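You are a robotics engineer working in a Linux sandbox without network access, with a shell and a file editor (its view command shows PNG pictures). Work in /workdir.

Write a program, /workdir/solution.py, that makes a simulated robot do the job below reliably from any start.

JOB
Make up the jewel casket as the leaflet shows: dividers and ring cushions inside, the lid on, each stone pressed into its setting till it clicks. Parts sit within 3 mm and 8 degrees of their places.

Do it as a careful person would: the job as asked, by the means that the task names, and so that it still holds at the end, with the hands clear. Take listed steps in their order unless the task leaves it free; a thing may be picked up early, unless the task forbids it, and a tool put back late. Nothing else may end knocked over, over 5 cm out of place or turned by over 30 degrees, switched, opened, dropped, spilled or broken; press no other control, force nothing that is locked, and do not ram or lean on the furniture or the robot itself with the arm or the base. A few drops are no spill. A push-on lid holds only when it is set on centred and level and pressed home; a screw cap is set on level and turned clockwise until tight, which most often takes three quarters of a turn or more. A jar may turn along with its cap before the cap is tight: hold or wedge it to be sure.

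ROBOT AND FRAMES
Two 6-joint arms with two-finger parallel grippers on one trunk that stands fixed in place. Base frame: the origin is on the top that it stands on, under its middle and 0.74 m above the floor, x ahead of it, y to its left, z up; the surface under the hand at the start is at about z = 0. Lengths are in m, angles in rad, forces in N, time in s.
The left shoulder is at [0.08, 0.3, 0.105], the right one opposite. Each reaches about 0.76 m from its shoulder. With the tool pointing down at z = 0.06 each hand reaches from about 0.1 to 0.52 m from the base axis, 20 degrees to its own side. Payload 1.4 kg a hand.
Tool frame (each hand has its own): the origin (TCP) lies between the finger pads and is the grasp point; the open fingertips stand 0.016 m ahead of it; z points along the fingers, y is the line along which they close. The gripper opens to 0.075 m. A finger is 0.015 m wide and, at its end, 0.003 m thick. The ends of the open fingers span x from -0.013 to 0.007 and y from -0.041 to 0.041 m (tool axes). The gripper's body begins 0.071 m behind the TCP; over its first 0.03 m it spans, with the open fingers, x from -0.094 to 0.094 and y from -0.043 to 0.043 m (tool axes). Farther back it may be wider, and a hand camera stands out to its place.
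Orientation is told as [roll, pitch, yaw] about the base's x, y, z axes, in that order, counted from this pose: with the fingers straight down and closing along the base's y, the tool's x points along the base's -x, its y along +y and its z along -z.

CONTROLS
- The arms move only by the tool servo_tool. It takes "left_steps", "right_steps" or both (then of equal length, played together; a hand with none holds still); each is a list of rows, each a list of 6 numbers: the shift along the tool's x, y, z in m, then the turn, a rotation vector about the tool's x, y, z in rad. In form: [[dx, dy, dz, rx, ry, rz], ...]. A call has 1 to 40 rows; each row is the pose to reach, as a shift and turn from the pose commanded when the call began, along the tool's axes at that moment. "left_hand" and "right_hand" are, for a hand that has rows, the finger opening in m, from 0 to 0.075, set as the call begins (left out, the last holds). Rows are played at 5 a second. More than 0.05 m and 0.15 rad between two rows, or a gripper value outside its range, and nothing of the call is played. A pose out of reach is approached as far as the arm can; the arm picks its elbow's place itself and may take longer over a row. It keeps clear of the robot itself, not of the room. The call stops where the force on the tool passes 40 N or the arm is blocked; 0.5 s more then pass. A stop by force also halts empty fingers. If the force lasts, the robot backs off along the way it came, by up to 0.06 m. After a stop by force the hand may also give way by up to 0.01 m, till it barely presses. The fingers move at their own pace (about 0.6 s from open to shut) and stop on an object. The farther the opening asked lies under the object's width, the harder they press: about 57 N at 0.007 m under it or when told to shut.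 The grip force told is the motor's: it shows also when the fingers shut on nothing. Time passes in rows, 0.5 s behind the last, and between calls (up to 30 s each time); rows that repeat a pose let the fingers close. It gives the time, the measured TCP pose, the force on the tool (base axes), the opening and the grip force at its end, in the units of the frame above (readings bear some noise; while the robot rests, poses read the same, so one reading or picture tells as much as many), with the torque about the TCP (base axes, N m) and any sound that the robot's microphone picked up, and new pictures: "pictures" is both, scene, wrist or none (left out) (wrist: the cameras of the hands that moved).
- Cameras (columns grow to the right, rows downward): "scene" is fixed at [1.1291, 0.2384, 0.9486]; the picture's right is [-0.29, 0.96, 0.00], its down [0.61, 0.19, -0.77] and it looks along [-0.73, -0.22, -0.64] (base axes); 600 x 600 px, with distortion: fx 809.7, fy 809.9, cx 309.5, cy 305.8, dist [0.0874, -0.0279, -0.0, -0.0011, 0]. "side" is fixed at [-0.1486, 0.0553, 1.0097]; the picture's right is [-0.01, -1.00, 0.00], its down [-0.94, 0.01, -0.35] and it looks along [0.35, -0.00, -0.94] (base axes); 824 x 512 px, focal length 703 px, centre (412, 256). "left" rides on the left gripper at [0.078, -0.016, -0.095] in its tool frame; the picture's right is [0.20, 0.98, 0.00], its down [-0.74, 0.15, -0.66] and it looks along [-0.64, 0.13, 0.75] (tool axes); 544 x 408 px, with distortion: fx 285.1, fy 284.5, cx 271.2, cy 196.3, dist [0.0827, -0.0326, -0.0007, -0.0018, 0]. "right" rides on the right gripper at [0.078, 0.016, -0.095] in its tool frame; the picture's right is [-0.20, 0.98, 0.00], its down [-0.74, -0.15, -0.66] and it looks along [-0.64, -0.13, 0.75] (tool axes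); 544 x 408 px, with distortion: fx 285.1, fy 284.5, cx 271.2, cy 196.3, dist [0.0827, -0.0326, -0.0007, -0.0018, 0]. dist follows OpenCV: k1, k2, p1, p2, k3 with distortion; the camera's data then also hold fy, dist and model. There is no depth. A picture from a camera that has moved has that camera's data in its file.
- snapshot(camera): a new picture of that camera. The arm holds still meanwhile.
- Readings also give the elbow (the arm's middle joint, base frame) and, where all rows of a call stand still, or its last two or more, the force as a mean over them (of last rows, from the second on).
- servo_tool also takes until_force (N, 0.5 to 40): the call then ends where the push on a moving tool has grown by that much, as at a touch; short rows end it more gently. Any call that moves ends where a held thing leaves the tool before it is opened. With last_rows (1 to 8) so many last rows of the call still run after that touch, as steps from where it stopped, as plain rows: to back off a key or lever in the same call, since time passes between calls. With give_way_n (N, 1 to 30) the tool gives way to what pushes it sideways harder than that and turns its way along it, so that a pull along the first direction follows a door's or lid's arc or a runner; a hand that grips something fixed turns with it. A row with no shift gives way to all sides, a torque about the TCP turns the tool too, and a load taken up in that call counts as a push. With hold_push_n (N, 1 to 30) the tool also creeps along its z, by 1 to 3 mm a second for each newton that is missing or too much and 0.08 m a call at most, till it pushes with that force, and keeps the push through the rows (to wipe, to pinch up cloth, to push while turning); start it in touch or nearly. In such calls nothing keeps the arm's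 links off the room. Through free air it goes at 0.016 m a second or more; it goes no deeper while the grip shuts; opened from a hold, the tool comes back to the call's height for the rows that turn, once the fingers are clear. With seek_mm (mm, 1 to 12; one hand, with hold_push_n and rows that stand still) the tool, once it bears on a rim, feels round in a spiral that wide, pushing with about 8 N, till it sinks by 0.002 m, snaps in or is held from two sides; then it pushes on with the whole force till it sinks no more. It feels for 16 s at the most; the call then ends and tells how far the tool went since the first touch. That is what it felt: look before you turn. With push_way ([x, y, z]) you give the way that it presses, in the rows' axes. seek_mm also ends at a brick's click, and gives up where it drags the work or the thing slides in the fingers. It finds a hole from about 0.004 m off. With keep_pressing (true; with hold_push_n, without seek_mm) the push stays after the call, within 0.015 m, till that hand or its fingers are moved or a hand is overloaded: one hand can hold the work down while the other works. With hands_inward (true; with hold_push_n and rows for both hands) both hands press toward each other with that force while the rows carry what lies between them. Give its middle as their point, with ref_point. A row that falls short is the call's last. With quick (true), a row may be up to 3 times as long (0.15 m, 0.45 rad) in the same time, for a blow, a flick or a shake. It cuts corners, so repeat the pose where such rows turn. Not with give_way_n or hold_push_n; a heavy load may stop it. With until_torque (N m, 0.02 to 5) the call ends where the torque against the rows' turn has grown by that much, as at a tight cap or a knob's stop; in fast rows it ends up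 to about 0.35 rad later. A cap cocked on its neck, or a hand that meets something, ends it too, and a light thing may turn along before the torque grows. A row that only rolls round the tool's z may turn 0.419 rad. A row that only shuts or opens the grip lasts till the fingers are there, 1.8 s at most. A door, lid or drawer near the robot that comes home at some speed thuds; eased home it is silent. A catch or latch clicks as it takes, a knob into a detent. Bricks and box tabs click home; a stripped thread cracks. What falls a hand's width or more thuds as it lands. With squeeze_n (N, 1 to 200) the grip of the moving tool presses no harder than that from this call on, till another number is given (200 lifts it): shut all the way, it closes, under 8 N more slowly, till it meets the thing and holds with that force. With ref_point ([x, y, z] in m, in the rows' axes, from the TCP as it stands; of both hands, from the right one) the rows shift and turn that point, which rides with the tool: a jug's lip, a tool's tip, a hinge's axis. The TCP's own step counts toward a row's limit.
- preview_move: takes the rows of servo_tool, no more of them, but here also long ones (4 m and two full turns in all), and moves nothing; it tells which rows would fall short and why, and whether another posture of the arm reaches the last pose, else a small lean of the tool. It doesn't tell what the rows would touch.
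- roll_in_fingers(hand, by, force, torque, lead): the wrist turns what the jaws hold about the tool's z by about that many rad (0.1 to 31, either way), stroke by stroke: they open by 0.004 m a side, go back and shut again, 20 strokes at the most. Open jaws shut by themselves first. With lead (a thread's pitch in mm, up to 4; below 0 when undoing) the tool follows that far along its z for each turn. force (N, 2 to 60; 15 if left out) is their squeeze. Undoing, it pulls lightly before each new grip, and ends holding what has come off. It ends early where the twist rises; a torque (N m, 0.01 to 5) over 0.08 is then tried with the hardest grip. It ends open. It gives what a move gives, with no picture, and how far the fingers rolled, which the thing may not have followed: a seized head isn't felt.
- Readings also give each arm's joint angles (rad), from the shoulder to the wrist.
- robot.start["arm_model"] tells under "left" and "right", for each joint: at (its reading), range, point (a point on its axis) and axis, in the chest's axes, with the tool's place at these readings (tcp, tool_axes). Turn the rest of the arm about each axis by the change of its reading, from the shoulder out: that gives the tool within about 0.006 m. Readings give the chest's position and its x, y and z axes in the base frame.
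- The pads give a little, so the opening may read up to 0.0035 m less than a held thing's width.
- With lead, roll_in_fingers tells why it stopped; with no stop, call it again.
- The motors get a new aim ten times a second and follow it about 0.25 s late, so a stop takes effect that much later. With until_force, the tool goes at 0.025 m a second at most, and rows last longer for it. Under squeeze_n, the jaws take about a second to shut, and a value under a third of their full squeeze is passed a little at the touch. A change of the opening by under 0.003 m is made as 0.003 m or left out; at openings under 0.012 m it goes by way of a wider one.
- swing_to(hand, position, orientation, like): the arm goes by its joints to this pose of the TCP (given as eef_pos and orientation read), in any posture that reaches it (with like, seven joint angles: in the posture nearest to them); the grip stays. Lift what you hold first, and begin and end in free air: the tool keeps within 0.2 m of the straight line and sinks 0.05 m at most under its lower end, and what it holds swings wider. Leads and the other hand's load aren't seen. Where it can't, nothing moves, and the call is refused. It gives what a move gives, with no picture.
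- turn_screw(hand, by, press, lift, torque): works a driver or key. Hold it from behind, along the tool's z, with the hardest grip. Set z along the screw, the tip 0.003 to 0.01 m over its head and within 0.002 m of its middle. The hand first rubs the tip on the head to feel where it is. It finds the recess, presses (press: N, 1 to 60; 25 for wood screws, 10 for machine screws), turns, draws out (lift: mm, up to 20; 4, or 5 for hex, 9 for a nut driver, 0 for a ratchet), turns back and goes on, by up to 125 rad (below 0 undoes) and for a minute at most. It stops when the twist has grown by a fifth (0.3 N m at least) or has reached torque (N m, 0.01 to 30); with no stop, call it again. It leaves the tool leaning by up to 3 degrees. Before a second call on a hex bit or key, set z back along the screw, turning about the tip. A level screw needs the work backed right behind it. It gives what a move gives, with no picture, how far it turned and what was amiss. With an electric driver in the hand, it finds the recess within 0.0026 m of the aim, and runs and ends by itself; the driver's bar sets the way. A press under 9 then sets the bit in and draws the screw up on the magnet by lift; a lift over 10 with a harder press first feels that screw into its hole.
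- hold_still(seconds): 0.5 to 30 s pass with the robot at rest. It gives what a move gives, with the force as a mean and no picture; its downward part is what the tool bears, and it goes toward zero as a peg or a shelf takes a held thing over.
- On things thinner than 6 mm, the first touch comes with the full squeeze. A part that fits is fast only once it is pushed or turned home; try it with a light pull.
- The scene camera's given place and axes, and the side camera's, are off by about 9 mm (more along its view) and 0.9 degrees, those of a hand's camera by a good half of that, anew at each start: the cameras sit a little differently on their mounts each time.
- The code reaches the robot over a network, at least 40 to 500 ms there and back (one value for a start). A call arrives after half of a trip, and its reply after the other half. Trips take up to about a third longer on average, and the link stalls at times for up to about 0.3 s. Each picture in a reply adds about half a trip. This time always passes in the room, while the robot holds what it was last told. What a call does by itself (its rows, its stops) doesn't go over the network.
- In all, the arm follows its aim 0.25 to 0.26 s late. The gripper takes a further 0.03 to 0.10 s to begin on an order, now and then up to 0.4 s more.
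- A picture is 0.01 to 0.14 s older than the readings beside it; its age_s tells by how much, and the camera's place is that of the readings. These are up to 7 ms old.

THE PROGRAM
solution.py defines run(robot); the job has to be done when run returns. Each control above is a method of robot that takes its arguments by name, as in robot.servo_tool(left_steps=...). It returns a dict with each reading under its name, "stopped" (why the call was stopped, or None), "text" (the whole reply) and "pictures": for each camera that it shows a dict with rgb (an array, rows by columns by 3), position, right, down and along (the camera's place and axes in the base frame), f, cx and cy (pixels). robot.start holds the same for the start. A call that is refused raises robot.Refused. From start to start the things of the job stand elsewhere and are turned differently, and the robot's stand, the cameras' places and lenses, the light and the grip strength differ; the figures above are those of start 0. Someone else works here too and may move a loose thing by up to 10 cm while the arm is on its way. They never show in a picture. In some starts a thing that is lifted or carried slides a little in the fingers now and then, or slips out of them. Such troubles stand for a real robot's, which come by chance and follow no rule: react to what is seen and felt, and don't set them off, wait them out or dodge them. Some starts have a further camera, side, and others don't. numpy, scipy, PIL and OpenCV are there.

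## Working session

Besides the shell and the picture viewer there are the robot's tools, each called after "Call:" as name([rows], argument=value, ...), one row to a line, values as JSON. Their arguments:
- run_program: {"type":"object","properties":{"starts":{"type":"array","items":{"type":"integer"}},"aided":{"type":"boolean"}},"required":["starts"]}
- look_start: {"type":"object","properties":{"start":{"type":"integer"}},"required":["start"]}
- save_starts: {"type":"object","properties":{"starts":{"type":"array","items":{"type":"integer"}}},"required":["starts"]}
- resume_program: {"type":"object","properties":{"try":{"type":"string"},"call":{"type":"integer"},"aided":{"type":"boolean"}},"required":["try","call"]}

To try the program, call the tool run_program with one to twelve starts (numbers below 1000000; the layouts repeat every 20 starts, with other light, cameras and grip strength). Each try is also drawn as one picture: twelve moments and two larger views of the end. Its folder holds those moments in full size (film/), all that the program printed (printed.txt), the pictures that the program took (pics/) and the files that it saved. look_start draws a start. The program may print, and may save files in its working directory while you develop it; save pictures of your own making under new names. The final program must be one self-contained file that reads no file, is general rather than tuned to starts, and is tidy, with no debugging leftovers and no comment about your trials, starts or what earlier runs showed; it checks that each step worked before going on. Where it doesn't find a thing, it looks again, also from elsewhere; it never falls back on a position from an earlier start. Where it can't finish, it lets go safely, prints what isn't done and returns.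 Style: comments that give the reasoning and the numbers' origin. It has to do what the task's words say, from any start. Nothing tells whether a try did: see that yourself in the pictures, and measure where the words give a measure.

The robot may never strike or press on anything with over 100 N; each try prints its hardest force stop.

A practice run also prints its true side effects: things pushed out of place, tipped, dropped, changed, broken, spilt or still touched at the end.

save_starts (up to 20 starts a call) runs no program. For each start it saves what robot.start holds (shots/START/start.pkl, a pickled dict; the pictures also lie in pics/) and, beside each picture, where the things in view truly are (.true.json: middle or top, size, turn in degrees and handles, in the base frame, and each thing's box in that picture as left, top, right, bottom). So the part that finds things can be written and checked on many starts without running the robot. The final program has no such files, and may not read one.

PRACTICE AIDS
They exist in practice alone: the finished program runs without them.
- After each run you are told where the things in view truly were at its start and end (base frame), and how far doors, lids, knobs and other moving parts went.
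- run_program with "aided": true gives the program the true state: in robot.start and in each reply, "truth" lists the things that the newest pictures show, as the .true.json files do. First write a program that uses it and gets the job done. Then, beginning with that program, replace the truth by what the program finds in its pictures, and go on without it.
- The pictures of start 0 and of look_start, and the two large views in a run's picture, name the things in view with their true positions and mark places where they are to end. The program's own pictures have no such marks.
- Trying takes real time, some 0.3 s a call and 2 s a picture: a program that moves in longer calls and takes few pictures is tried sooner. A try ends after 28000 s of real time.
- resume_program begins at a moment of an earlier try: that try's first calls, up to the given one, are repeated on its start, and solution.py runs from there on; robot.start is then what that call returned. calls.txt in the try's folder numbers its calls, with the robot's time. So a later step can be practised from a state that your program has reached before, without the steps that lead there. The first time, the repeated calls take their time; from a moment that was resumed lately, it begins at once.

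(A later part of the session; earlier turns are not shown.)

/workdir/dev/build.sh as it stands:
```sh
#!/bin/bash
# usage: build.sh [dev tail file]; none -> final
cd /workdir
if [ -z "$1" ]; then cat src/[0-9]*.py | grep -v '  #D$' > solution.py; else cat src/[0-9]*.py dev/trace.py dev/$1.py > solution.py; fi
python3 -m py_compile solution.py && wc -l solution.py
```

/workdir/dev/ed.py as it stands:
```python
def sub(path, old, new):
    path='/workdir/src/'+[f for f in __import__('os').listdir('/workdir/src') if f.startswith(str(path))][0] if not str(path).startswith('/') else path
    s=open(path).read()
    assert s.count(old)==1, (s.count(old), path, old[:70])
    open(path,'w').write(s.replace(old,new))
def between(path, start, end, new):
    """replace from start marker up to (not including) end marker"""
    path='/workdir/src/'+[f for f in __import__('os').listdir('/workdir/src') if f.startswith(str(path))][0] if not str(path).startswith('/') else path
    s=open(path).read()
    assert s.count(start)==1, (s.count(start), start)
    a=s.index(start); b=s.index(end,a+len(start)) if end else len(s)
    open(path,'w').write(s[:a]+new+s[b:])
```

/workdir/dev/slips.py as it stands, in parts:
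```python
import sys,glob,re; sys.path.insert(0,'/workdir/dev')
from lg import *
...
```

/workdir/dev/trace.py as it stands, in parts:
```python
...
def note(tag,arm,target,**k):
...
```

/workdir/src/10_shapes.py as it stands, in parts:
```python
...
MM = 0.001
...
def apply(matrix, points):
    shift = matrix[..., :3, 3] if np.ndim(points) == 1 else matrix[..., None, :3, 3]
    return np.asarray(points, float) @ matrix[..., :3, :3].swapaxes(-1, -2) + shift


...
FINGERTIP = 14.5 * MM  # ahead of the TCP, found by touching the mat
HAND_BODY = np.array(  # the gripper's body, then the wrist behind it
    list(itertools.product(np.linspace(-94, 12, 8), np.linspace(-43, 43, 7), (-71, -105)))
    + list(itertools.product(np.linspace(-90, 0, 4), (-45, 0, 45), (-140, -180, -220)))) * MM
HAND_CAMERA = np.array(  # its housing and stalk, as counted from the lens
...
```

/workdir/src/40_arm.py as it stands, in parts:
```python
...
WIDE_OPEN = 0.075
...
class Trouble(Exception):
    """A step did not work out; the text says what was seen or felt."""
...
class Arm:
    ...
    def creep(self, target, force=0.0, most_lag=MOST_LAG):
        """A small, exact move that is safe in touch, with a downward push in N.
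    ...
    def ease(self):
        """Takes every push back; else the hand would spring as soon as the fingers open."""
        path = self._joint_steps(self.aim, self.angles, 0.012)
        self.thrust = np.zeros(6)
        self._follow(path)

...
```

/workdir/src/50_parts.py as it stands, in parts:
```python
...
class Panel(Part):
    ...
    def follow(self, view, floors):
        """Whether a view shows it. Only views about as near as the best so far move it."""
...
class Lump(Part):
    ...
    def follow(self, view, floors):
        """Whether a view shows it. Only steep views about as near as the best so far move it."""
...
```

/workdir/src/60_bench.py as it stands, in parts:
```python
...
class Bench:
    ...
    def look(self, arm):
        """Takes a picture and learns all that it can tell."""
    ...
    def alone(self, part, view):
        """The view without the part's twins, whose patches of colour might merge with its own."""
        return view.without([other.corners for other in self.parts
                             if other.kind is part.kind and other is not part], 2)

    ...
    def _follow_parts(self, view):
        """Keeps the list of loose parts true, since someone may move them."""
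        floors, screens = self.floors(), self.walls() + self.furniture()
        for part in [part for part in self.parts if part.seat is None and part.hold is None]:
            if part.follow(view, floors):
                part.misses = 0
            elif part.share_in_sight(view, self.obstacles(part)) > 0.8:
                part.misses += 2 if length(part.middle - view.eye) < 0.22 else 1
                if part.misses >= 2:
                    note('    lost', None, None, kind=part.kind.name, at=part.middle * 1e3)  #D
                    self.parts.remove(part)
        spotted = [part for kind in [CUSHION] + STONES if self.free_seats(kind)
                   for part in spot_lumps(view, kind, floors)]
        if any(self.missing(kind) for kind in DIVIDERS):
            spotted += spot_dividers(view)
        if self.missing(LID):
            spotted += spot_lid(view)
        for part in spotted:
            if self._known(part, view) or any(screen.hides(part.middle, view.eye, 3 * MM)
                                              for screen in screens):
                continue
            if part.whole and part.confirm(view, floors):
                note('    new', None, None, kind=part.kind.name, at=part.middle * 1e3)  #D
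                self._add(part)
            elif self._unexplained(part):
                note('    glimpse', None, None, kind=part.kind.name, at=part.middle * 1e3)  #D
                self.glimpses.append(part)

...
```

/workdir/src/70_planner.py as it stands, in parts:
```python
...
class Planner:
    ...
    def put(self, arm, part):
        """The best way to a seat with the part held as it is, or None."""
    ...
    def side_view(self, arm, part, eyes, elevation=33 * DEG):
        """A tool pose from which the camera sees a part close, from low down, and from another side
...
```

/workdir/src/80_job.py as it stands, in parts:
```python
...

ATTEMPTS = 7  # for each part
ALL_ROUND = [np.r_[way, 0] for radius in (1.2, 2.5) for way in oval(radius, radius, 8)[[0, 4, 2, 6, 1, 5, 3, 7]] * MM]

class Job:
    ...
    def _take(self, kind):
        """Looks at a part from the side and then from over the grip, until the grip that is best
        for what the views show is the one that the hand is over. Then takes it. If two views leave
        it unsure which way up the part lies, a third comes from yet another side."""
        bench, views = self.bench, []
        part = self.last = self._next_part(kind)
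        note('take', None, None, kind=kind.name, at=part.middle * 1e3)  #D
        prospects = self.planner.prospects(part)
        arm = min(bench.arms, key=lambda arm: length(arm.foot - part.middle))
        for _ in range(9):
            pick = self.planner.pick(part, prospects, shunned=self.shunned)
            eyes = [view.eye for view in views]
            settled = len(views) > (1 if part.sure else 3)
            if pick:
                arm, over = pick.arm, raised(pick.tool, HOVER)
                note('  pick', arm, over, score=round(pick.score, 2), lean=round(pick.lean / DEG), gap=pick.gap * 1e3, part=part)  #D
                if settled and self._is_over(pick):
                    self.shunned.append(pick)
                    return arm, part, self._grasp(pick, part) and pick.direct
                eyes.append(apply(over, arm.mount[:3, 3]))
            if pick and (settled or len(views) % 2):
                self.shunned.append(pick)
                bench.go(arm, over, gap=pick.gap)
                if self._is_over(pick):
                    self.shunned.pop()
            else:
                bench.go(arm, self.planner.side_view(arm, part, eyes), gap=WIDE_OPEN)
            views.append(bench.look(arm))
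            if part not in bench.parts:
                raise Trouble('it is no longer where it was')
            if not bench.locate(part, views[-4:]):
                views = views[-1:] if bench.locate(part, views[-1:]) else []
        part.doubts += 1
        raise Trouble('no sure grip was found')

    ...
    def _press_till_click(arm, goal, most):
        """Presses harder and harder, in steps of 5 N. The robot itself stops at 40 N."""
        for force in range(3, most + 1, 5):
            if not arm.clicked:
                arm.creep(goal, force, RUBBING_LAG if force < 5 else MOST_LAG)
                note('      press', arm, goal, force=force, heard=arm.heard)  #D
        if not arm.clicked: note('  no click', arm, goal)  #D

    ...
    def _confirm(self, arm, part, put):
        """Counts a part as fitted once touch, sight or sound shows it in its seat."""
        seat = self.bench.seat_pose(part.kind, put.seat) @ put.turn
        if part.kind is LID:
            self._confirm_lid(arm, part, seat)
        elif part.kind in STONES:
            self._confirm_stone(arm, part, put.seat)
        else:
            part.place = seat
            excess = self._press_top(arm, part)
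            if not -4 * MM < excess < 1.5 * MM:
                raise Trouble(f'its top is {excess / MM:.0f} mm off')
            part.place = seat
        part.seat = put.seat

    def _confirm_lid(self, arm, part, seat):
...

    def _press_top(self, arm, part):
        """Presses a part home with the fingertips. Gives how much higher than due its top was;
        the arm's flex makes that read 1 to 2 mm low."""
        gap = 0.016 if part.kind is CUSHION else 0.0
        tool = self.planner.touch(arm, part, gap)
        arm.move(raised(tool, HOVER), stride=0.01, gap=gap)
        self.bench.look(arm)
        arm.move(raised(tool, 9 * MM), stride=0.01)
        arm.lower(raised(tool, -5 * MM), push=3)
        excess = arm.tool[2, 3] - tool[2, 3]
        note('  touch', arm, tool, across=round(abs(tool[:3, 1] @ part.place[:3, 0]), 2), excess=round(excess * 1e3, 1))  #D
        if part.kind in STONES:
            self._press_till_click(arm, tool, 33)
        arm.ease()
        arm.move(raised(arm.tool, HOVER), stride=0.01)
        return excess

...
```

```bash
cd /workdir; cat > tmp/p1.py <<'EOF'
import sys; sys.path.insert(0,'/workdir/dev')
from ed import *
sub(80,"ATTEMPTS = 7  # for each part","ATTEMPTS = 12  # for each part; finding a dropped one again can take several")
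sub(80,"""        bench, views = self.bench, []
""","""        bench, views, eyes = self.bench, [], []
""")
sub(80,"""            eyes = [view.eye for view in views]
            settled = len(views) > (1 if part.sure else 3)
""","""            settled, planned = len(views) > (1 if part.sure else 3), []
""")
sub(80,"""                eyes.append(apply(over, arm.mount[:3, 3]))
""","""                planned = [apply(over, arm.mount[:3, 3])]
""")
sub(80,"""self.planner.side_view(arm, part, eyes), gap=WIDE_OPEN)
            views.append(bench.look(arm))
""","""self.planner.side_view(arm, part, eyes + planned), gap=WIDE_OPEN)
            views.append(bench.look(arm))
            eyes.append(views[-1].eye)
""")
sub(80,"""            part.place = seat
            excess = self._press_top(arm, part)
            if not -4 * MM < excess < 1.5 * MM:
                raise Trouble(f'its top is {excess / MM:.0f} mm off')
            part.place = seat
        part.seat = put.seat
""","""            self._confirm_inset(arm, part, seat)
        part.seat = put.seat

    def _confirm_inset(self, arm, part, seat):
        \"\"\"A divider or a cushion is home when its top is felt at the right height. One that has
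        wedged on its way down is pushed, and felt anew.\"\"\"
        for force in (10, 18, 25, 0):
            part.place = seat
            excess = self._press_top(arm, part, force)
            if excess < WEDGED:
                break
        if not -4 * MM < excess < 1.5 * MM:
            raise Trouble(f'its top is {excess / MM:.0f} mm off')
        part.place = seat
""")
sub(80,"""                excess = self._press_top(arm, part)
            elif""","""                excess = self._press_top(arm, part, 33)
            elif""")
sub(80,"""    def _press_top(self, arm, part):
        \"\"\"Presses a part home with the fingertips. Gives how much higher than due its top was;
        the arm's flex makes that read 1 to 2 mm low.\"\"\"
""","""    def _press_top(self, arm, part, force):
        \"\"\"Feels for a part's top with the fingertips and, if need be, presses it with up to some
        force. Gives how much higher than due the top was; the arm's flex makes that read 1 to
        2 mm low.\"\"\"
""")
sub(80,"""            self._press_till_click(arm, tool, 33)
        arm.ease()
""","""            self._press_till_click(arm, tool, force)
        elif excess >= WEDGED:
            for share in (0.4, 0.7, 1, 1):
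                arm.creep(tool, share * force)
                note('      push', arm, tool, force=share * force)  #D
        arm.ease()
""")
sub(80,"ALL_ROUND =","WEDGED = 0.5 * MM  # a top that is felt this much too high is not yet down\nALL_ROUND =")
sub(60,"""            if part.follow(view, floors):
""","""            if part.follow(view, floors) or part.follow(self.alone(part, view), floors):
""")
sub(10,"""HAND_BODY = np.array(  # the gripper's body, then the wrist behind it
    list(itertools.product(np.linspace(-94, 12, 8), np.linspace(-43, 43, 7), (-71, -105)))
""","""HAND_BODY = np.array(  # the gripper's body, the heels of its fingers, and the wrist behind it
    list(itertools.product(np.linspace(-94, 12, 8), np.linspace(-43, 43, 7), (-71, -105)))
    + list(itertools.product([-94], np.linspace(-43, 43, 7), [-58]))
""")
EOF
python3 tmp/p1.py && bash dev/build.sh full; cat dev/slips.py; python3 dev/slips.py 01 02; cat dev/trace.py; cat dev/replay.py
```

```text
2537 solution.py
import sys,glob,re; sys.path.insert(0,'/workdir/dev')
from lg import *
for pat in sys.argv[1:]:
  for f in sorted(glob.glob(f'/workdir/runs/{pat}*/trace.txt')):
    T=open(f).read().splitlines()
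    if not any('slipped' in l for l in T): continue
    L,V,O=load_log(f.split('/')[3]); n=0
    for l in T:
        if l[5:].startswith('  closed'): c=int(l.split()[0]); n+=1; side=l.split()[2]
        if 'slipped' in l:
            i=int(l.split()[0]); s={'l':'left','r':'right'}[side]; p=lambda j:np.round((np.array(L[j][2][s+'_eef_pos'])-O)*1e3).astype(int)
            print(f.split('/')[3],l[5:28],'grasp#',n,'t',L[i][2]['time_s'],'since closed %.1f'%(L[i][2]['time_s']-L[c][2]['time_s']),'calls',i-c,'from',p(c),'at',p(i),L[i][2].get('heard'),L[i][0])
013_start1 ** lid: it slipped out  grasp# 6 t 515.0 since closed 3.2 calls 3 from [  61 -175   45] at [  62 -175   63] None servo_tool
013_start2 ** lid: it slipped out  grasp# 7 t 617.3 since closed 5.3 calls 4 from [  63 -179   46] at [  63 -180  126] None servo_tool
022_start55 ** carnelian: it slippe grasp# 13 t 1103.0 since closed 11.1 calls 6 from [  47 -340   24] at [  13 -240   66] None servo_tool
022_start57 ** cushion: it slipped  grasp# 5 t 547.3 since closed 6.2 calls 4 from [-91 324  33] at [-90 324 116] None servo_tool
023_start42 ** turquoise: it slippe grasp# 11 t 951.0 since closed 5.5 calls 4 from [-162 -180   21] at [-164 -182   59] None servo_tool
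023_start44 ** lapis: it slipped ou grasp# 17 t 1104.7 since closed 14.1 calls 10 from [  17 -268   31] at [ -28 -140   43] None servo_tool
023_start47 ** turquoise: it slippe grasp# 12 t 1033.7 since closed 7.3 calls 5 from [ -23 -214   35] at [   9 -106  119] thud servo_tool


import pickle, traceback, time
np.set_printoptions(suppress=True,linewidth=250,precision=1,floatmode='fixed')
class Logged:
    def __init__(s,r): s.r=r; s.start=r.start; s.Refused=r.Refused; s.log=[('start',{},r.start,'')]; s.tag=''; s.truth=r.start.get('truth'); s.origin=None
    def __getattr__(s,n):
        def f(**k):
            o=getattr(s.r,n)(**k); s.log.append((n,k,o,s.tag))
            if o.get('pictures') and 'truth' in o: s.truth=o['truth']
            if o.get('stopped') or o.get('heard'): note('!!',None,None,stopped=o.get('stopped'),heard=o.get('heard'))
            return o
        return f
def note(tag,arm,target,**k):
    s='%4d %s'%(len(LOG.log)-1,tag)
    if arm is not None:
        t=arm.tool; s+=' %s d%s r%s'%(arm.side[0],(t[:3,3]-target[:3,3])*1e3,to_twist(t@inverse(target))[3:]/DEG)
        if tag.startswith('      '): s+=' F%s'%np.array(arm.reply[arm.side+'_ft_force'])
        else: s+=' at%s'%np.round(t[:3,3]*1e3).astype(int)
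    p=k.pop('part',None)
    if p is not None:
        s+=' est%s y%.0f t%.0f'%(p.middle*1e3,yaw_of(p.place)/DEG,tilt_of(p.place)/DEG)
        T=[t for t in LOG.truth or [] if p.kind.name in t['name']]
        if T and LOG.origin is not None:
            t=min(T,key=lambda t:length(t['centre']-LOG.origin-p.middle)); s+=' true%s y%.0f t%.0f'%(np.round((t['centre']-LOG.origin)*1e3).astype(int),t['yaw'],t['tilt'])
    TRACE.write(s+''.join(' %s=%s'%i for i in k.items())+'\n'); TRACE.flush()
_print=print
def print(*a):
    note('** '+' '.join(map(str,a)),None,None)
    if 'fitted' not in str(a[0]) or 'Stopped' in str(a[0]): _print(len(LOG.log)-1,*a)
_look=Bench.look
def _logged_look(s,arm):
    v=_look(s,arm); VIEWS[len(LOG.log)-1]=dict(side=arm.side,camera=v.camera,tool=arm.tool,gap=arm.gap,gain=arm.gain,parts=[(p.kind.name,p.place,p.hold,p.seat) for p in s.parts],casket=s.casket); return v
Bench.look=_logged_look
_run=run
def run(robot):
    global LOG,TRACE,VIEWS
    LOG=Logged(robot); t=time.process_time(); TRACE=open('trace.txt','w'); VIEWS={}
    L=[u for u in robot.start.get('truth') or [] if 'long' in u['name']]
    if L: LOG.origin=np.array(L[0]['centre'])+[.085,-.2,-.023]
    try: experiment(LOG)
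    except Exception: _print(" | ".join(l.strip() for l in traceback.format_exc().splitlines() if l.startswith("  File") or not l.startswith(" "))[-330:])
    _print('calls',len(LOG.log),'pics',sum(len(l[2].get('pictures') or ()) for l in LOG.log),'cpu %.0f'%(time.process_time()-t))
    import cv2
    for l in LOG.log:
        for h,p in (l[2].get('pictures') or {}).items(): p.pop('rgb',None) if h in('scene','side') else p.update(rgb=cv2.imencode('.png',p['rgb'])[1])
    pickle.dump((LOG.log,VIEWS,LOG.origin),open('log.pkl','wb'))
"""replay(run, hook, until): runs that try's own solution.py against its logged replies. hook(job_module, job, i) after each call."""
import sys,pickle,types,io,os,cv2,numpy as np
class Stop(BaseException): pass
def replay(run,hook,until=10**9,source=None):
    L,V,O=pickle.load(open(f'/workdir/runs/{run}/log.pkl','rb'))
    m=types.ModuleType('sol'); exec(compile(open(source or f'/workdir/runs/{run}/solution.py').read(),'sol','exec'),m.__dict__)
    def dec(o):
        o=dict(o); o['pictures']={h:dict(p,rgb=cv2.imdecode(p['rgb'],1)) if 'rgb' in p else p for h,p in (o.get('pictures') or {}).items()}; return o
    class R:
        class Refused(Exception): pass
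        start=dec(L[0][2]); i=0
        def __getattr__(s,n):
            def f(**k):
                if J: hook(m,J[0],R.i)
                R.i+=1
                if R.i>=len(L) or R.i>until: raise Stop
                assert L[R.i][0]==n,(R.i,n,L[R.i][0])
                return dec(L[R.i][2])
            return f
    J=[]; m.note=lambda *a,**k:None; m.print=lambda *a:None; m.Bench.look=m._look
    try:
        job=m.Job(R()); J.append(job); job.make_up()
    except Stop: pass
    return m,J[0],L
```

Call:
run_program(starts=[125,49,50,51,52,60,61,62], aided=true)

```text
start 125: the program ran to its end; ended at 1389 s after 933 calls; force stops 0; side effects: none; picture: runs/024_start125/film.png
truly, at the start (base frame, m): long divider middle [0.18, 0.102, 0.023], turned -90.0 degrees; short divider middle [0.275, 0.037, 0.023], turned 0.0 degrees; short divider middle [0.275, 0.092, 0.023], turned 0.0 degrees; ring cushion middle [0.384, 0.226, 0.018], turned -50.0 degrees; ring cushion middle [0.222, 0.201, 0.022], turned -115.0 degrees; casket lid middle [0.384, -0.433, 0.023], turned 16.0 degrees; round turquoise stone middle [0.144, 0.02, 0.019], turned -163.0 degrees; round turquoise stone middle [0.126, -0.355, 0.007], turned 74.0 degrees; round turquoise stone middle [0.258, -0.323, 0.019], turned 68.0 degrees; round turquoise stone middle [0.187, -0.422, 0.007], turned -169.0 degrees; oval carnelian stone middle [0.126, -0.133, 0.007], turned 105.0 degrees; oval carnelian stone middle [0.245, -0.39, 0.019], turned -122.0 degrees; square lapis stone middle [0.338, -0.073, 0.019], turned -174.0 degrees; square lapis stone middle [0.213, -0.378, 0.019], turned -83.0 degrees; round amethyst stone middle [0.156, -0.424, 0.007], turned -47.0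 degrees; casket leaflet middle [0.523, -0.064, 0.133], turned -90.0 degrees
truly, at the end (base frame, m): long divider middle [0.265, -0.098, 0.027], turned -90.0 degrees; short divider middle [0.265, -0.12, 0.027], turned 0.0 degrees; short divider middle [0.265, -0.076, 0.027], turned 0.0 degrees; ring cushion middle [0.286, -0.099, 0.026], turned -90.0 degrees; ring cushion middle [0.244, -0.097, 0.026], turned 90.0 degrees; casket lid middle [0.265, -0.098, 0.055], turned 90.0 degrees; round turquoise stone middle [0.294, -0.148, 0.056], turned -72.0 degrees; round turquoise stone middle [0.126, -0.355, 0.007], turned 74.0 degrees; round turquoise stone middle [0.236, -0.148, 0.056], turned 100.0 degrees; round turquoise stone middle [0.187, -0.422, 0.007], turned -169.0 degrees; oval carnelian stone middle [0.126, -0.133, 0.007], turned 105.0 degrees; oval carnelian stone middle [0.245, -0.39, 0.019], turned -122.0 degrees; square lapis stone middle [0.338, -0.073, 0.019], turned -174.0 degrees; square lapis stone middle [0.213, -0.378, 0.019], turned -83.0 degrees; round amethyst stone middle [0.156, -0.424, 0.007], turned -47.0 degrees; nail brush middle [0.412, 0.6, 0.177], turned -90.0 degrees
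293 cushion: it is no longer where it was
605 turquoise: the fingers came down on something
623 turquoise: the fingers came down on something
643 turquoise: the fingers came down on something
661 turquoise: the fingers came down on something
679 turquoise: the fingers came down on something
729 turquoise: the fingers came down on something
760 turquoise: the fingers came down on something
784 turquoise: the fingers came down on something
832 turquoise: the fingers came down on something
855 turquoise: the fingers came down on something
881 turquoise: the fingers came down on something
929 turquoise: no sure grip was found
929 Stopped, because the turquoise could not be fitted. Not fitted: 2 x turquoise, 2 x carnelian, 2 x lapis, 1 x amethyst.
calls 934 pics 111 cpu 92

start 49: the program ran to its end; ended at 1097 s after 926 calls; force stops 0; side effects: none; picture: runs/024_start49/film.png
truly, at the start (base frame, m): long divider middle [0.18, 0.152, 0.023], turned -90.0 degrees; short divider middle [0.275, 0.087, 0.023], turned 0.0 degrees; short divider middle [0.275, 0.142, 0.023], turned 0.0 degrees; ring cushion middle [0.246, 0.242, 0.022], turned 136.0 degrees; ring cushion middle [0.354, 0.189, 0.022], turned -47.0 degrees; casket lid middle [0.309, -0.203, 0.027], turned 96.0 degrees; round turquoise stone middle [0.124, -0.056, 0.007], turned -70.0 degrees; round turquoise stone middle [0.183, -0.225, 0.019], turned 2.0 degrees; round turquoise stone middle [0.23, -0.269, 0.019], turned -74.0 degrees; round turquoise stone middle [0.217, -0.377, 0.007], turned -56.0 degrees; oval carnelian stone middle [0.17, -0.044, 0.019], turned -10.0 degrees; oval carnelian stone middle [0.172, -0.384, 0.007], turned -48.0 degrees; square lapis stone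 middle [0.277, 0.059, 0.019], turned 140.0 degrees; square lapis stone middle [0.274, -0.325, 0.019], turned 142.0 degrees; round amethyst stone middle [0.38, -0.41, 0.007], turned 72.0 degrees; casket leaflet middle [0.527, -0.048, 0.133], turned -87.0 degrees
truly, at the end (base frame, m): long divider middle [0.264, -0.048, 0.027], turned -90.0 degrees; short divider middle [0.264, -0.071, 0.027], turned 0.0 degrees; short divider middle [0.264, -0.026, 0.027], turned 180.0 degrees; ring cushion middle [0.284, -0.048, 0.026], turned 90.0 degrees; ring cushion middle [0.244, -0.047, 0.026], turned -90.0 degrees; casket lid middle [0.264, -0.048, 0.055], turned 90.0 degrees; round turquoise stone middle [0.293, -0.098, 0.056], turned 54.0 degrees; round turquoise stone middle [0.235, -0.098, 0.056], turned -178.0 degrees; round turquoise stone middle [0.235, 0.002, 0.056], turned 14.0 degrees; round turquoise stone middle [0.293, 0.002, 0.056], turned 84.0 degrees; oval carnelian stone middle [0.294, -0.048, 0.056], turned 88.0 degrees; oval carnelian stone middle [0.234, -0.048, 0.056], turned 88.0 degrees; square lapis stone middle [0.264, -0.012, 0.056], turned 0.0 degrees; square lapis stone middle [0.264, -0.084, 0.056], turned -180.0 degrees; round amethyst stone middle [0.264, -0.048, 0.074], turned 166.0 degrees; nail brush middle [0.412, 0.65, 0.177], turned -90.0 degrees
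638 turquoise: it is no longer where it was
calls 927 pics 110 cpu 72

start 50: the program ran to its end; ended at 1337 s after 1154 calls; force stops 0; side effects: none; picture: runs/024_start50/film.png
truly, at the start (base frame, m): long divider middle [0.23, 0.102, 0.023], turned -90.0 degrees; short divider middle [0.325, 0.037, 0.023], turned 0.0 degrees; short divider middle [0.325, 0.092, 0.023], turned 0.0 degrees; ring cushion middle [0.372, 0.206, 0.022], turned 174.0 degrees; ring cushion middle [0.452, 0.149, 0.018], turned -12.0 degrees; casket lid middle [0.377, -0.273, 0.027], turned -90.0 degrees; round turquoise stone middle [0.228, 0.001, 0.019], turned 140.0 degrees; round turquoise stone middle [0.147, -0.268, 0.007], turned 180.0 degrees; round turquoise stone middle [0.287, -0.427, 0.007], turned -132.0 degrees; round turquoise stone middle [0.329, -0.447, 0.007], turned 180.0 degrees; oval carnelian stone middle [0.168, -0.185, 0.007], turned 48.0 degrees; oval carnelian stone middle [0.41, -0.434, 0.007], turned -143.0 degrees; square lapis stone middle [0.389, 0.011, 0.019], turned 85.0 degrees; square lapis stone middle [0.284, -0.194, 0.019], turned -135.0 degrees; round amethyst stone middle [0.468, -0.388, 0.008], turned 161.0 degrees; casket body middle [0.315, -0.098, 0.029], turned -90.0 degrees
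truly, at the end (base frame, m): long divider middle [0.314, -0.098, 0.027], turned -90.0 degrees; short divider middle [0.314, -0.12, 0.027], turned 0.0 degrees; short divider middle [0.315, -0.076, 0.027], turned 0.0 degrees; ring cushion middle [0.335, -0.098, 0.026], turned 90.0 degrees; ring cushion middle [0.294, -0.099, 0.026], turned 90.0 degrees; casket lid middle [0.314, -0.097, 0.055], turned -90.0 degrees; round turquoise stone middle [0.343, -0.147, 0.056], turned -160.0 degrees; round turquoise stone middle [0.285, -0.147, 0.056], turned -120.0 degrees; round turquoise stone middle [0.343, -0.047, 0.056], turned -70.0 degrees; round turquoise stone middle [0.285, -0.047, 0.056], turned 124.0 degrees; oval carnelian stone middle [0.284, -0.097, 0.056], turned 87.0 degrees; oval carnelian stone middle [0.344, -0.097, 0.056], turned 88.0 degrees; square lapis stone middle [0.314, -0.061, 0.056], turned 180.0 degrees; square lapis stone middle [0.314, -0.133, 0.056], turned 90.0 degrees; round amethyst stone middle [0.314, -0.097, 0.074], turned 0.0 degrees; casket body middle [0.315, -0.098, 0.029], turned -90.0 degrees
509 lid: it is no longer where it was
calls 1155 pics 135 cpu 90

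start 51: the program ran to its end; ended at 1189 s after 959 calls; force stops 0; side effects: none; picture: runs/024_start51/film.png
truly, at the start (base frame, m): long divider middle [0.23, 0.002, 0.023], turned -90.0 degrees; short divider middle [0.325, -0.063, 0.023], turned 0.0 degrees; short divider middle [0.325, -0.008, 0.023], turned 0.0 degrees; ring cushion middle [0.2, 0.111, 0.022], turned -91.0 degrees; ring cushion middle [0.402, 0.104, 0.022], turned -32.0 degrees; casket lid middle [0.38, -0.36, 0.027], turned 85.0 degrees; round turquoise stone middle [0.236, -0.373, 0.019], turned -41.0 degrees; round turquoise stone middle [0.181, -0.209, 0.007], turned -13.0 degrees; round turquoise stone middle [0.398, -0.524, 0.007], turned 120.0 degrees; round turquoise stone middle [0.231, -0.505, 0.019], turned -17.0 degrees; oval carnelian stone middle [0.177, -0.133, 0.007], turned -90.0 degrees; oval carnelian stone middle [0.301, -0.433, 0.019], turned -14.0 degrees; square lapis stone middle [0.262, -0.432, 0.019], turned 162.0 degrees; square lapis stone middle [0.301, -0.32, 0.019], turned -89.0 degrees; round amethyst stone middle [0.42, -0.47, 0.019], turned 53.0 degrees
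truly, at the end (base frame, m): long divider middle [0.314, -0.198, 0.027], turned 90.0 degrees; short divider middle [0.315, -0.22, 0.027], turned 0.0 degrees; short divider middle [0.314, -0.176, 0.027], turned 0.0 degrees; ring cushion middle [0.294, -0.199, 0.026], turned -90.0 degrees; ring cushion middle [0.336, -0.197, 0.026], turned -89.0 degrees; casket lid middle [0.314, -0.198, 0.055], turned 90.0 degrees; round turquoise stone middle [0.285, -0.248, 0.056], turned -12.0 degrees; round turquoise stone middle [0.343, -0.248, 0.056], turned 16.0 degrees; round turquoise stone middle [0.285, -0.148, 0.056], turned -105.0 degrees; round turquoise stone middle [0.343, -0.148, 0.056], turned 44.0 degrees; oval carnelian stone middle [0.284, -0.198, 0.056], turned -91.0 degrees; oval carnelian stone middle [0.344, -0.198, 0.056], turned 89.0 degrees; square lapis stone middle [0.314, -0.162, 0.056], turned 0.0 degrees; square lapis stone middle [0.314, -0.234, 0.056], turned 90.0 degrees; round amethyst stone middle [0.314, -0.198, 0.074], turned -105.0 degrees; casket body middle [0.315, -0.198, 0.029], turned -90.0 degrees
calls 960 pics 114 cpu 67

start 52: the program ran to its end; ended at 1114 s after 891 calls; force stops 0; side effects: none; picture: runs/024_start52/film.png
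truly, at the start (base frame, m): long divider middle [0.23, 0.202, 0.023], turned -90.0 degrees; short divider middle [0.325, 0.137, 0.023], turned 0.0 degrees; short divider middle [0.325, 0.192, 0.023], turned 0.0 degrees; ring cushion middle [0.411, 0.336, 0.016], turned 56.0 degrees; ring cushion middle [0.302, 0.284, 0.022], turned -46.0 degrees; casket lid middle [0.377, -0.173, 0.027], turned -90.0 degrees; round turquoise stone middle [0.144, -0.224, 0.007], turned -4.0 degrees; round turquoise stone middle [0.158, -0.141, 0.007], turned -16.0 degrees; round turquoise stone middle [0.379, -0.285, 0.019], turned -91.0 degrees; round turquoise stone middle [0.309, -0.096, 0.019], turned 104.0 degrees; oval carnelian stone middle [0.16, -0.003, 0.007], turned -66.0 degrees; oval carnelian stone middle [0.39, -0.318, 0.012], turned 93.0 degrees; square lapis stone middle [0.217, -0.336, 0.007], turned -176.0 degrees; square lapis stone middle [0.308, -0.189, 0.019], turned 41.0 degrees; casket body middle [0.315, 0.002, 0.029], turned -90.0 degrees; casket board middle [0.315, 0.002, 0.011], turned -90.0 degrees
truly, at the end (base frame, m): long divider middle [0.314, 0.002, 0.027], turned -90.0 degrees; short divider middle [0.315, 0.024, 0.027], turned 0.0 degrees; short divider middle [0.314, -0.02, 0.027], turned 0.0 degrees; ring cushion middle [0.334, 0.002, 0.026], turned 90.0 degrees; ring cushion middle [0.294, 0.002, 0.026], turned -90.0 degrees; casket lid middle [0.314, 0.002, 0.055], turned -90.0 degrees; round turquoise stone middle [0.343, -0.048, 0.056], turned 115.0 degrees; round turquoise stone middle [0.285, 0.052, 0.056], turned 14.0 degrees; round turquoise stone middle [0.285, -0.048, 0.056], turned -60.0 degrees; round turquoise stone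 middle [0.343, 0.052, 0.056], turned 136.0 degrees; oval carnelian stone middle [0.284, 0.002, 0.056], turned -88.0 degrees; oval carnelian stone middle [0.344, 0.002, 0.056], turned -86.0 degrees; square lapis stone middle [0.314, 0.038, 0.056], turned -90.0 degrees; square lapis stone middle [0.314, -0.034, 0.056], turned 90.0 degrees; round amethyst stone middle [0.314, 0.002, 0.074], turned 174.0 degrees; nail brush middle [0.462, 0.7, 0.177], turned -90.0 degrees
calls 892 pics 110 cpu 67

start 60: the program ran to its end; ended at 1168 s after 1027 calls; force stops 0; side effects: none; picture: runs/024_start60/film.png
truly, at the start (base frame, m): long divider middle [0.18, 0.202, 0.023], turned -90.0 degrees; short divider middle [0.275, 0.137, 0.023], turned 0.0 degrees; short divider middle [0.275, 0.192, 0.023], turned 0.0 degrees; ring cushion middle [0.319, 0.34, 0.01], turned 5.0 degrees; ring cushion middle [0.373, 0.263, 0.022], turned 162.0 degrees; casket lid middle [0.317, -0.148, 0.027], turned 165.0 degrees; round turquoise stone middle [0.171, -0.193, 0.019], turned -165.0 degrees; round turquoise stone middle [0.12, 0.004, 0.007], turned -2.0 degrees; round turquoise stone middle [0.334, 0.015, 0.019], turned -134.0 degrees; round turquoise stone middle [0.39, -0.327, 0.007], turned 124.0 degrees; oval carnelian stone middle [0.116, -0.094, 0.007], turned 39.0 degrees; oval carnelian stone middle [0.164, -0.317, 0.007], turned 158.0 degrees; square lapis stone middle [0.252, -0.278, 0.019], turned -131.0 degrees; square lapis stone middle [0.357, -0.276, 0.019], turned -128.0 degrees; round amethyst stone middle [0.431, -0.275, 0.008], turned -115.0 degrees; casket leaflet middle [0.511, 0.033, 0.133], turned -90.0 degrees
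truly, at the end (base frame, m): long divider middle [0.264, 0.002, 0.027], turned -90.0 degrees; short divider middle [0.264, 0.024, 0.027], turned 0.0 degrees; short divider middle [0.264, -0.021, 0.027], turned 0.0 degrees; ring cushion middle [0.286, 0.0, 0.026], turned -91.0 degrees; ring cushion middle [0.244, 0.003, 0.026], turned -90.0 degrees; casket lid middle [0.264, 0.002, 0.055], turned 90.0 degrees; round turquoise stone middle [0.293, -0.048, 0.056], turned 16.0 degrees; round turquoise stone middle [0.236, 0.052, 0.056], turned 26.0 degrees; round turquoise stone middle [0.294, 0.052, 0.056], turned -78.0 degrees; round turquoise stone middle [0.235, -0.048, 0.056], turned 176.0 degrees; oval carnelian stone middle [0.234, 0.002, 0.056], turned -89.0 degrees; oval carnelian stone middle [0.294, 0.002, 0.056], turned 88.0 degrees; square lapis stone middle [0.264, -0.034, 0.056], turned -1.0 degrees; square lapis stone middle [0.264, 0.038, 0.056], turned 180.0 degrees; round amethyst stone middle [0.264, 0.002, 0.074], turned -89.0 degrees; nail brush middle [0.412, 0.7, 0.177], turned -90.0 degrees
745 carnelian: the fingers came down on something
calls 1028 pics 126 cpu 79

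start 61: the program ran to its end; ended at 1080 s after 974 calls; force stops 0; side effects: none; picture: runs/024_start61/film.png
truly, at the start (base frame, m): long divider middle [0.23, 0.102, 0.023], turned -90.0 degrees; short divider middle [0.325, 0.037, 0.023], turned 0.0 degrees; short divider middle [0.325, 0.092, 0.023], turned 0.0 degrees; ring cushion middle [0.248, 0.209, 0.022], turned 103.0 degrees; ring cushion middle [0.299, 0.134, 0.022], turned -121.0 degrees; casket lid middle [0.377, -0.273, 0.027], turned -90.0 degrees; round turquoise stone middle [0.247, -0.084, 0.019], turned -97.0 degrees; round turquoise stone middle [0.24, -0.032, 0.019], turned 163.0 degrees; round turquoise stone middle [0.246, -0.38, 0.019], turned -165.0 degrees; round turquoise stone middle [0.295, -0.283, 0.019], turned 122.0 degrees; oval carnelian stone middle [0.163, -0.336, 0.007], turned -80.0 degrees; oval carnelian stone middle [0.209, -0.396, 0.019], turned -52.0 degrees; square lapis stone middle [0.298, -0.193, 0.019], turned -177.0 degrees; square lapis stone middle [0.404, -0.365, 0.019], turned 179.0 degrees; round amethyst stone middle [0.299, -0.237, 0.019], turned 136.0 degrees; casket leaflet middle [0.572, -0.146, 0.133], turned -93.0 degrees
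truly, at the end (base frame, m): long divider middle [0.315, -0.098, 0.027], turned -90.0 degrees; short divider middle [0.314, -0.12, 0.027], turned 0.0 degrees; short divider middle [0.315, -0.076, 0.027], turned 0.0 degrees; ring cushion middle [0.336, -0.099, 0.026], turned 89.0 degrees; ring cushion middle [0.295, -0.098, 0.026], turned -90.0 degrees; casket lid middle [0.315, -0.097, 0.055], turned -90.0 degrees; round turquoise stone middle [0.286, -0.047, 0.056], turned 69.0 degrees; round turquoise stone middle [0.344, -0.147, 0.056], turned -79.0 degrees; round turquoise stone middle [0.344, -0.047, 0.056], turned -137.0 degrees; round turquoise stone middle [0.286, -0.147, 0.056], turned -147.0 degrees; oval carnelian stone middle [0.285, -0.097, 0.056], turned 88.0 degrees; oval carnelian stone middle [0.345, -0.097, 0.056], turned 89.0 degrees; square lapis stone middle [0.315, -0.061, 0.056], turned 0.0 degrees; square lapis stone middle [0.315, -0.133, 0.056], turned 90.0 degrees; round amethyst stone middle [0.315, -0.097, 0.074], turned -134.0 degrees; nail brush middle [0.462, 0.6, 0.177], turned -90.0 degrees
833 lapis: it has not clicked into its setting
calls 975 pics 117 cpu 69

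start 62: the program ran to its end; ended at 1634 s after 1168 calls; force stops 0; side effects: none; picture: runs/024_start62/film.png
truly, at the start (base frame, m): long divider middle [0.23, 0.202, 0.023], turned -90.0 degrees; short divider middle [0.325, 0.137, 0.023], turned 0.0 degrees; short divider middle [0.325, 0.192, 0.023], turned 0.0 degrees; ring cushion middle [0.45, 0.314, 0.018], turned 87.0 degrees; ring cushion middle [0.266, 0.325, 0.018], turned 162.0 degrees; casket lid middle [0.377, -0.173, 0.027], turned -90.0 degrees; round turquoise stone middle [0.193, -0.241, 0.019], turned -16.0 degrees; round turquoise stone middle [0.146, -0.176, 0.007], turned -80.0 degrees; round turquoise stone middle [0.342, 0.094, 0.019], turned 124.0 degrees; round turquoise stone middle [0.388, -0.069, 0.019], turned -176.0 degrees; oval carnelian stone middle [0.22, -0.049, 0.019], turned 149.0 degrees; oval carnelian stone middle [0.25, -0.335, 0.007], turned 60.0 degrees; square lapis stone middle [0.308, -0.147, 0.019], turned 89.0 degrees; square lapis stone middle [0.405, -0.283, 0.019], turned -161.0 degrees; round amethyst stone middle [0.49, -0.281, 0.007], turned 177.0 degrees; casket body middle [0.315, 0.002, 0.029], turned -90.0 degrees
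truly, at the end (base frame, m): long divider middle [0.314, 0.002, 0.027], turned -90.0 degrees; short divider middle [0.315, 0.024, 0.027], turned 0.0 degrees; short divider middle [0.314, -0.021, 0.027], turned 0.0 degrees; ring cushion middle [0.336, 0.0, 0.026], turned 89.0 degrees; ring cushion middle [0.294, 0.002, 0.026], turned 90.0 degrees; casket lid middle [0.314, 0.002, 0.055], turned -90.0 degrees; round turquoise stone middle [0.285, 0.052, 0.056], turned 45.0 degrees; round turquoise stone middle [0.343, -0.048, 0.056], turned -91.0 degrees; round turquoise stone middle [0.343, 0.052, 0.056], turned 171.0 degrees; round turquoise stone middle [0.285, -0.048, 0.056], turned -86.0 degrees; oval carnelian stone middle [0.284, 0.002, 0.056], turned -90.0 degrees; oval carnelian stone middle [0.344, 0.002, 0.056], turned 88.0 degrees; square lapis stone middle [0.314, -0.034, 0.056], turned 180.0 degrees; square lapis stone middle [0.314, 0.038, 0.056], turned -90.0 degrees; round amethyst stone middle [0.314, 0.002, 0.074], turned -94.0 degrees; nail brush middle [0.462, 0.7, 0.177], turned -90.0 degrees
827 carnelian: it has not clicked into its setting
calls 1169 pics 140 cpu 92
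```

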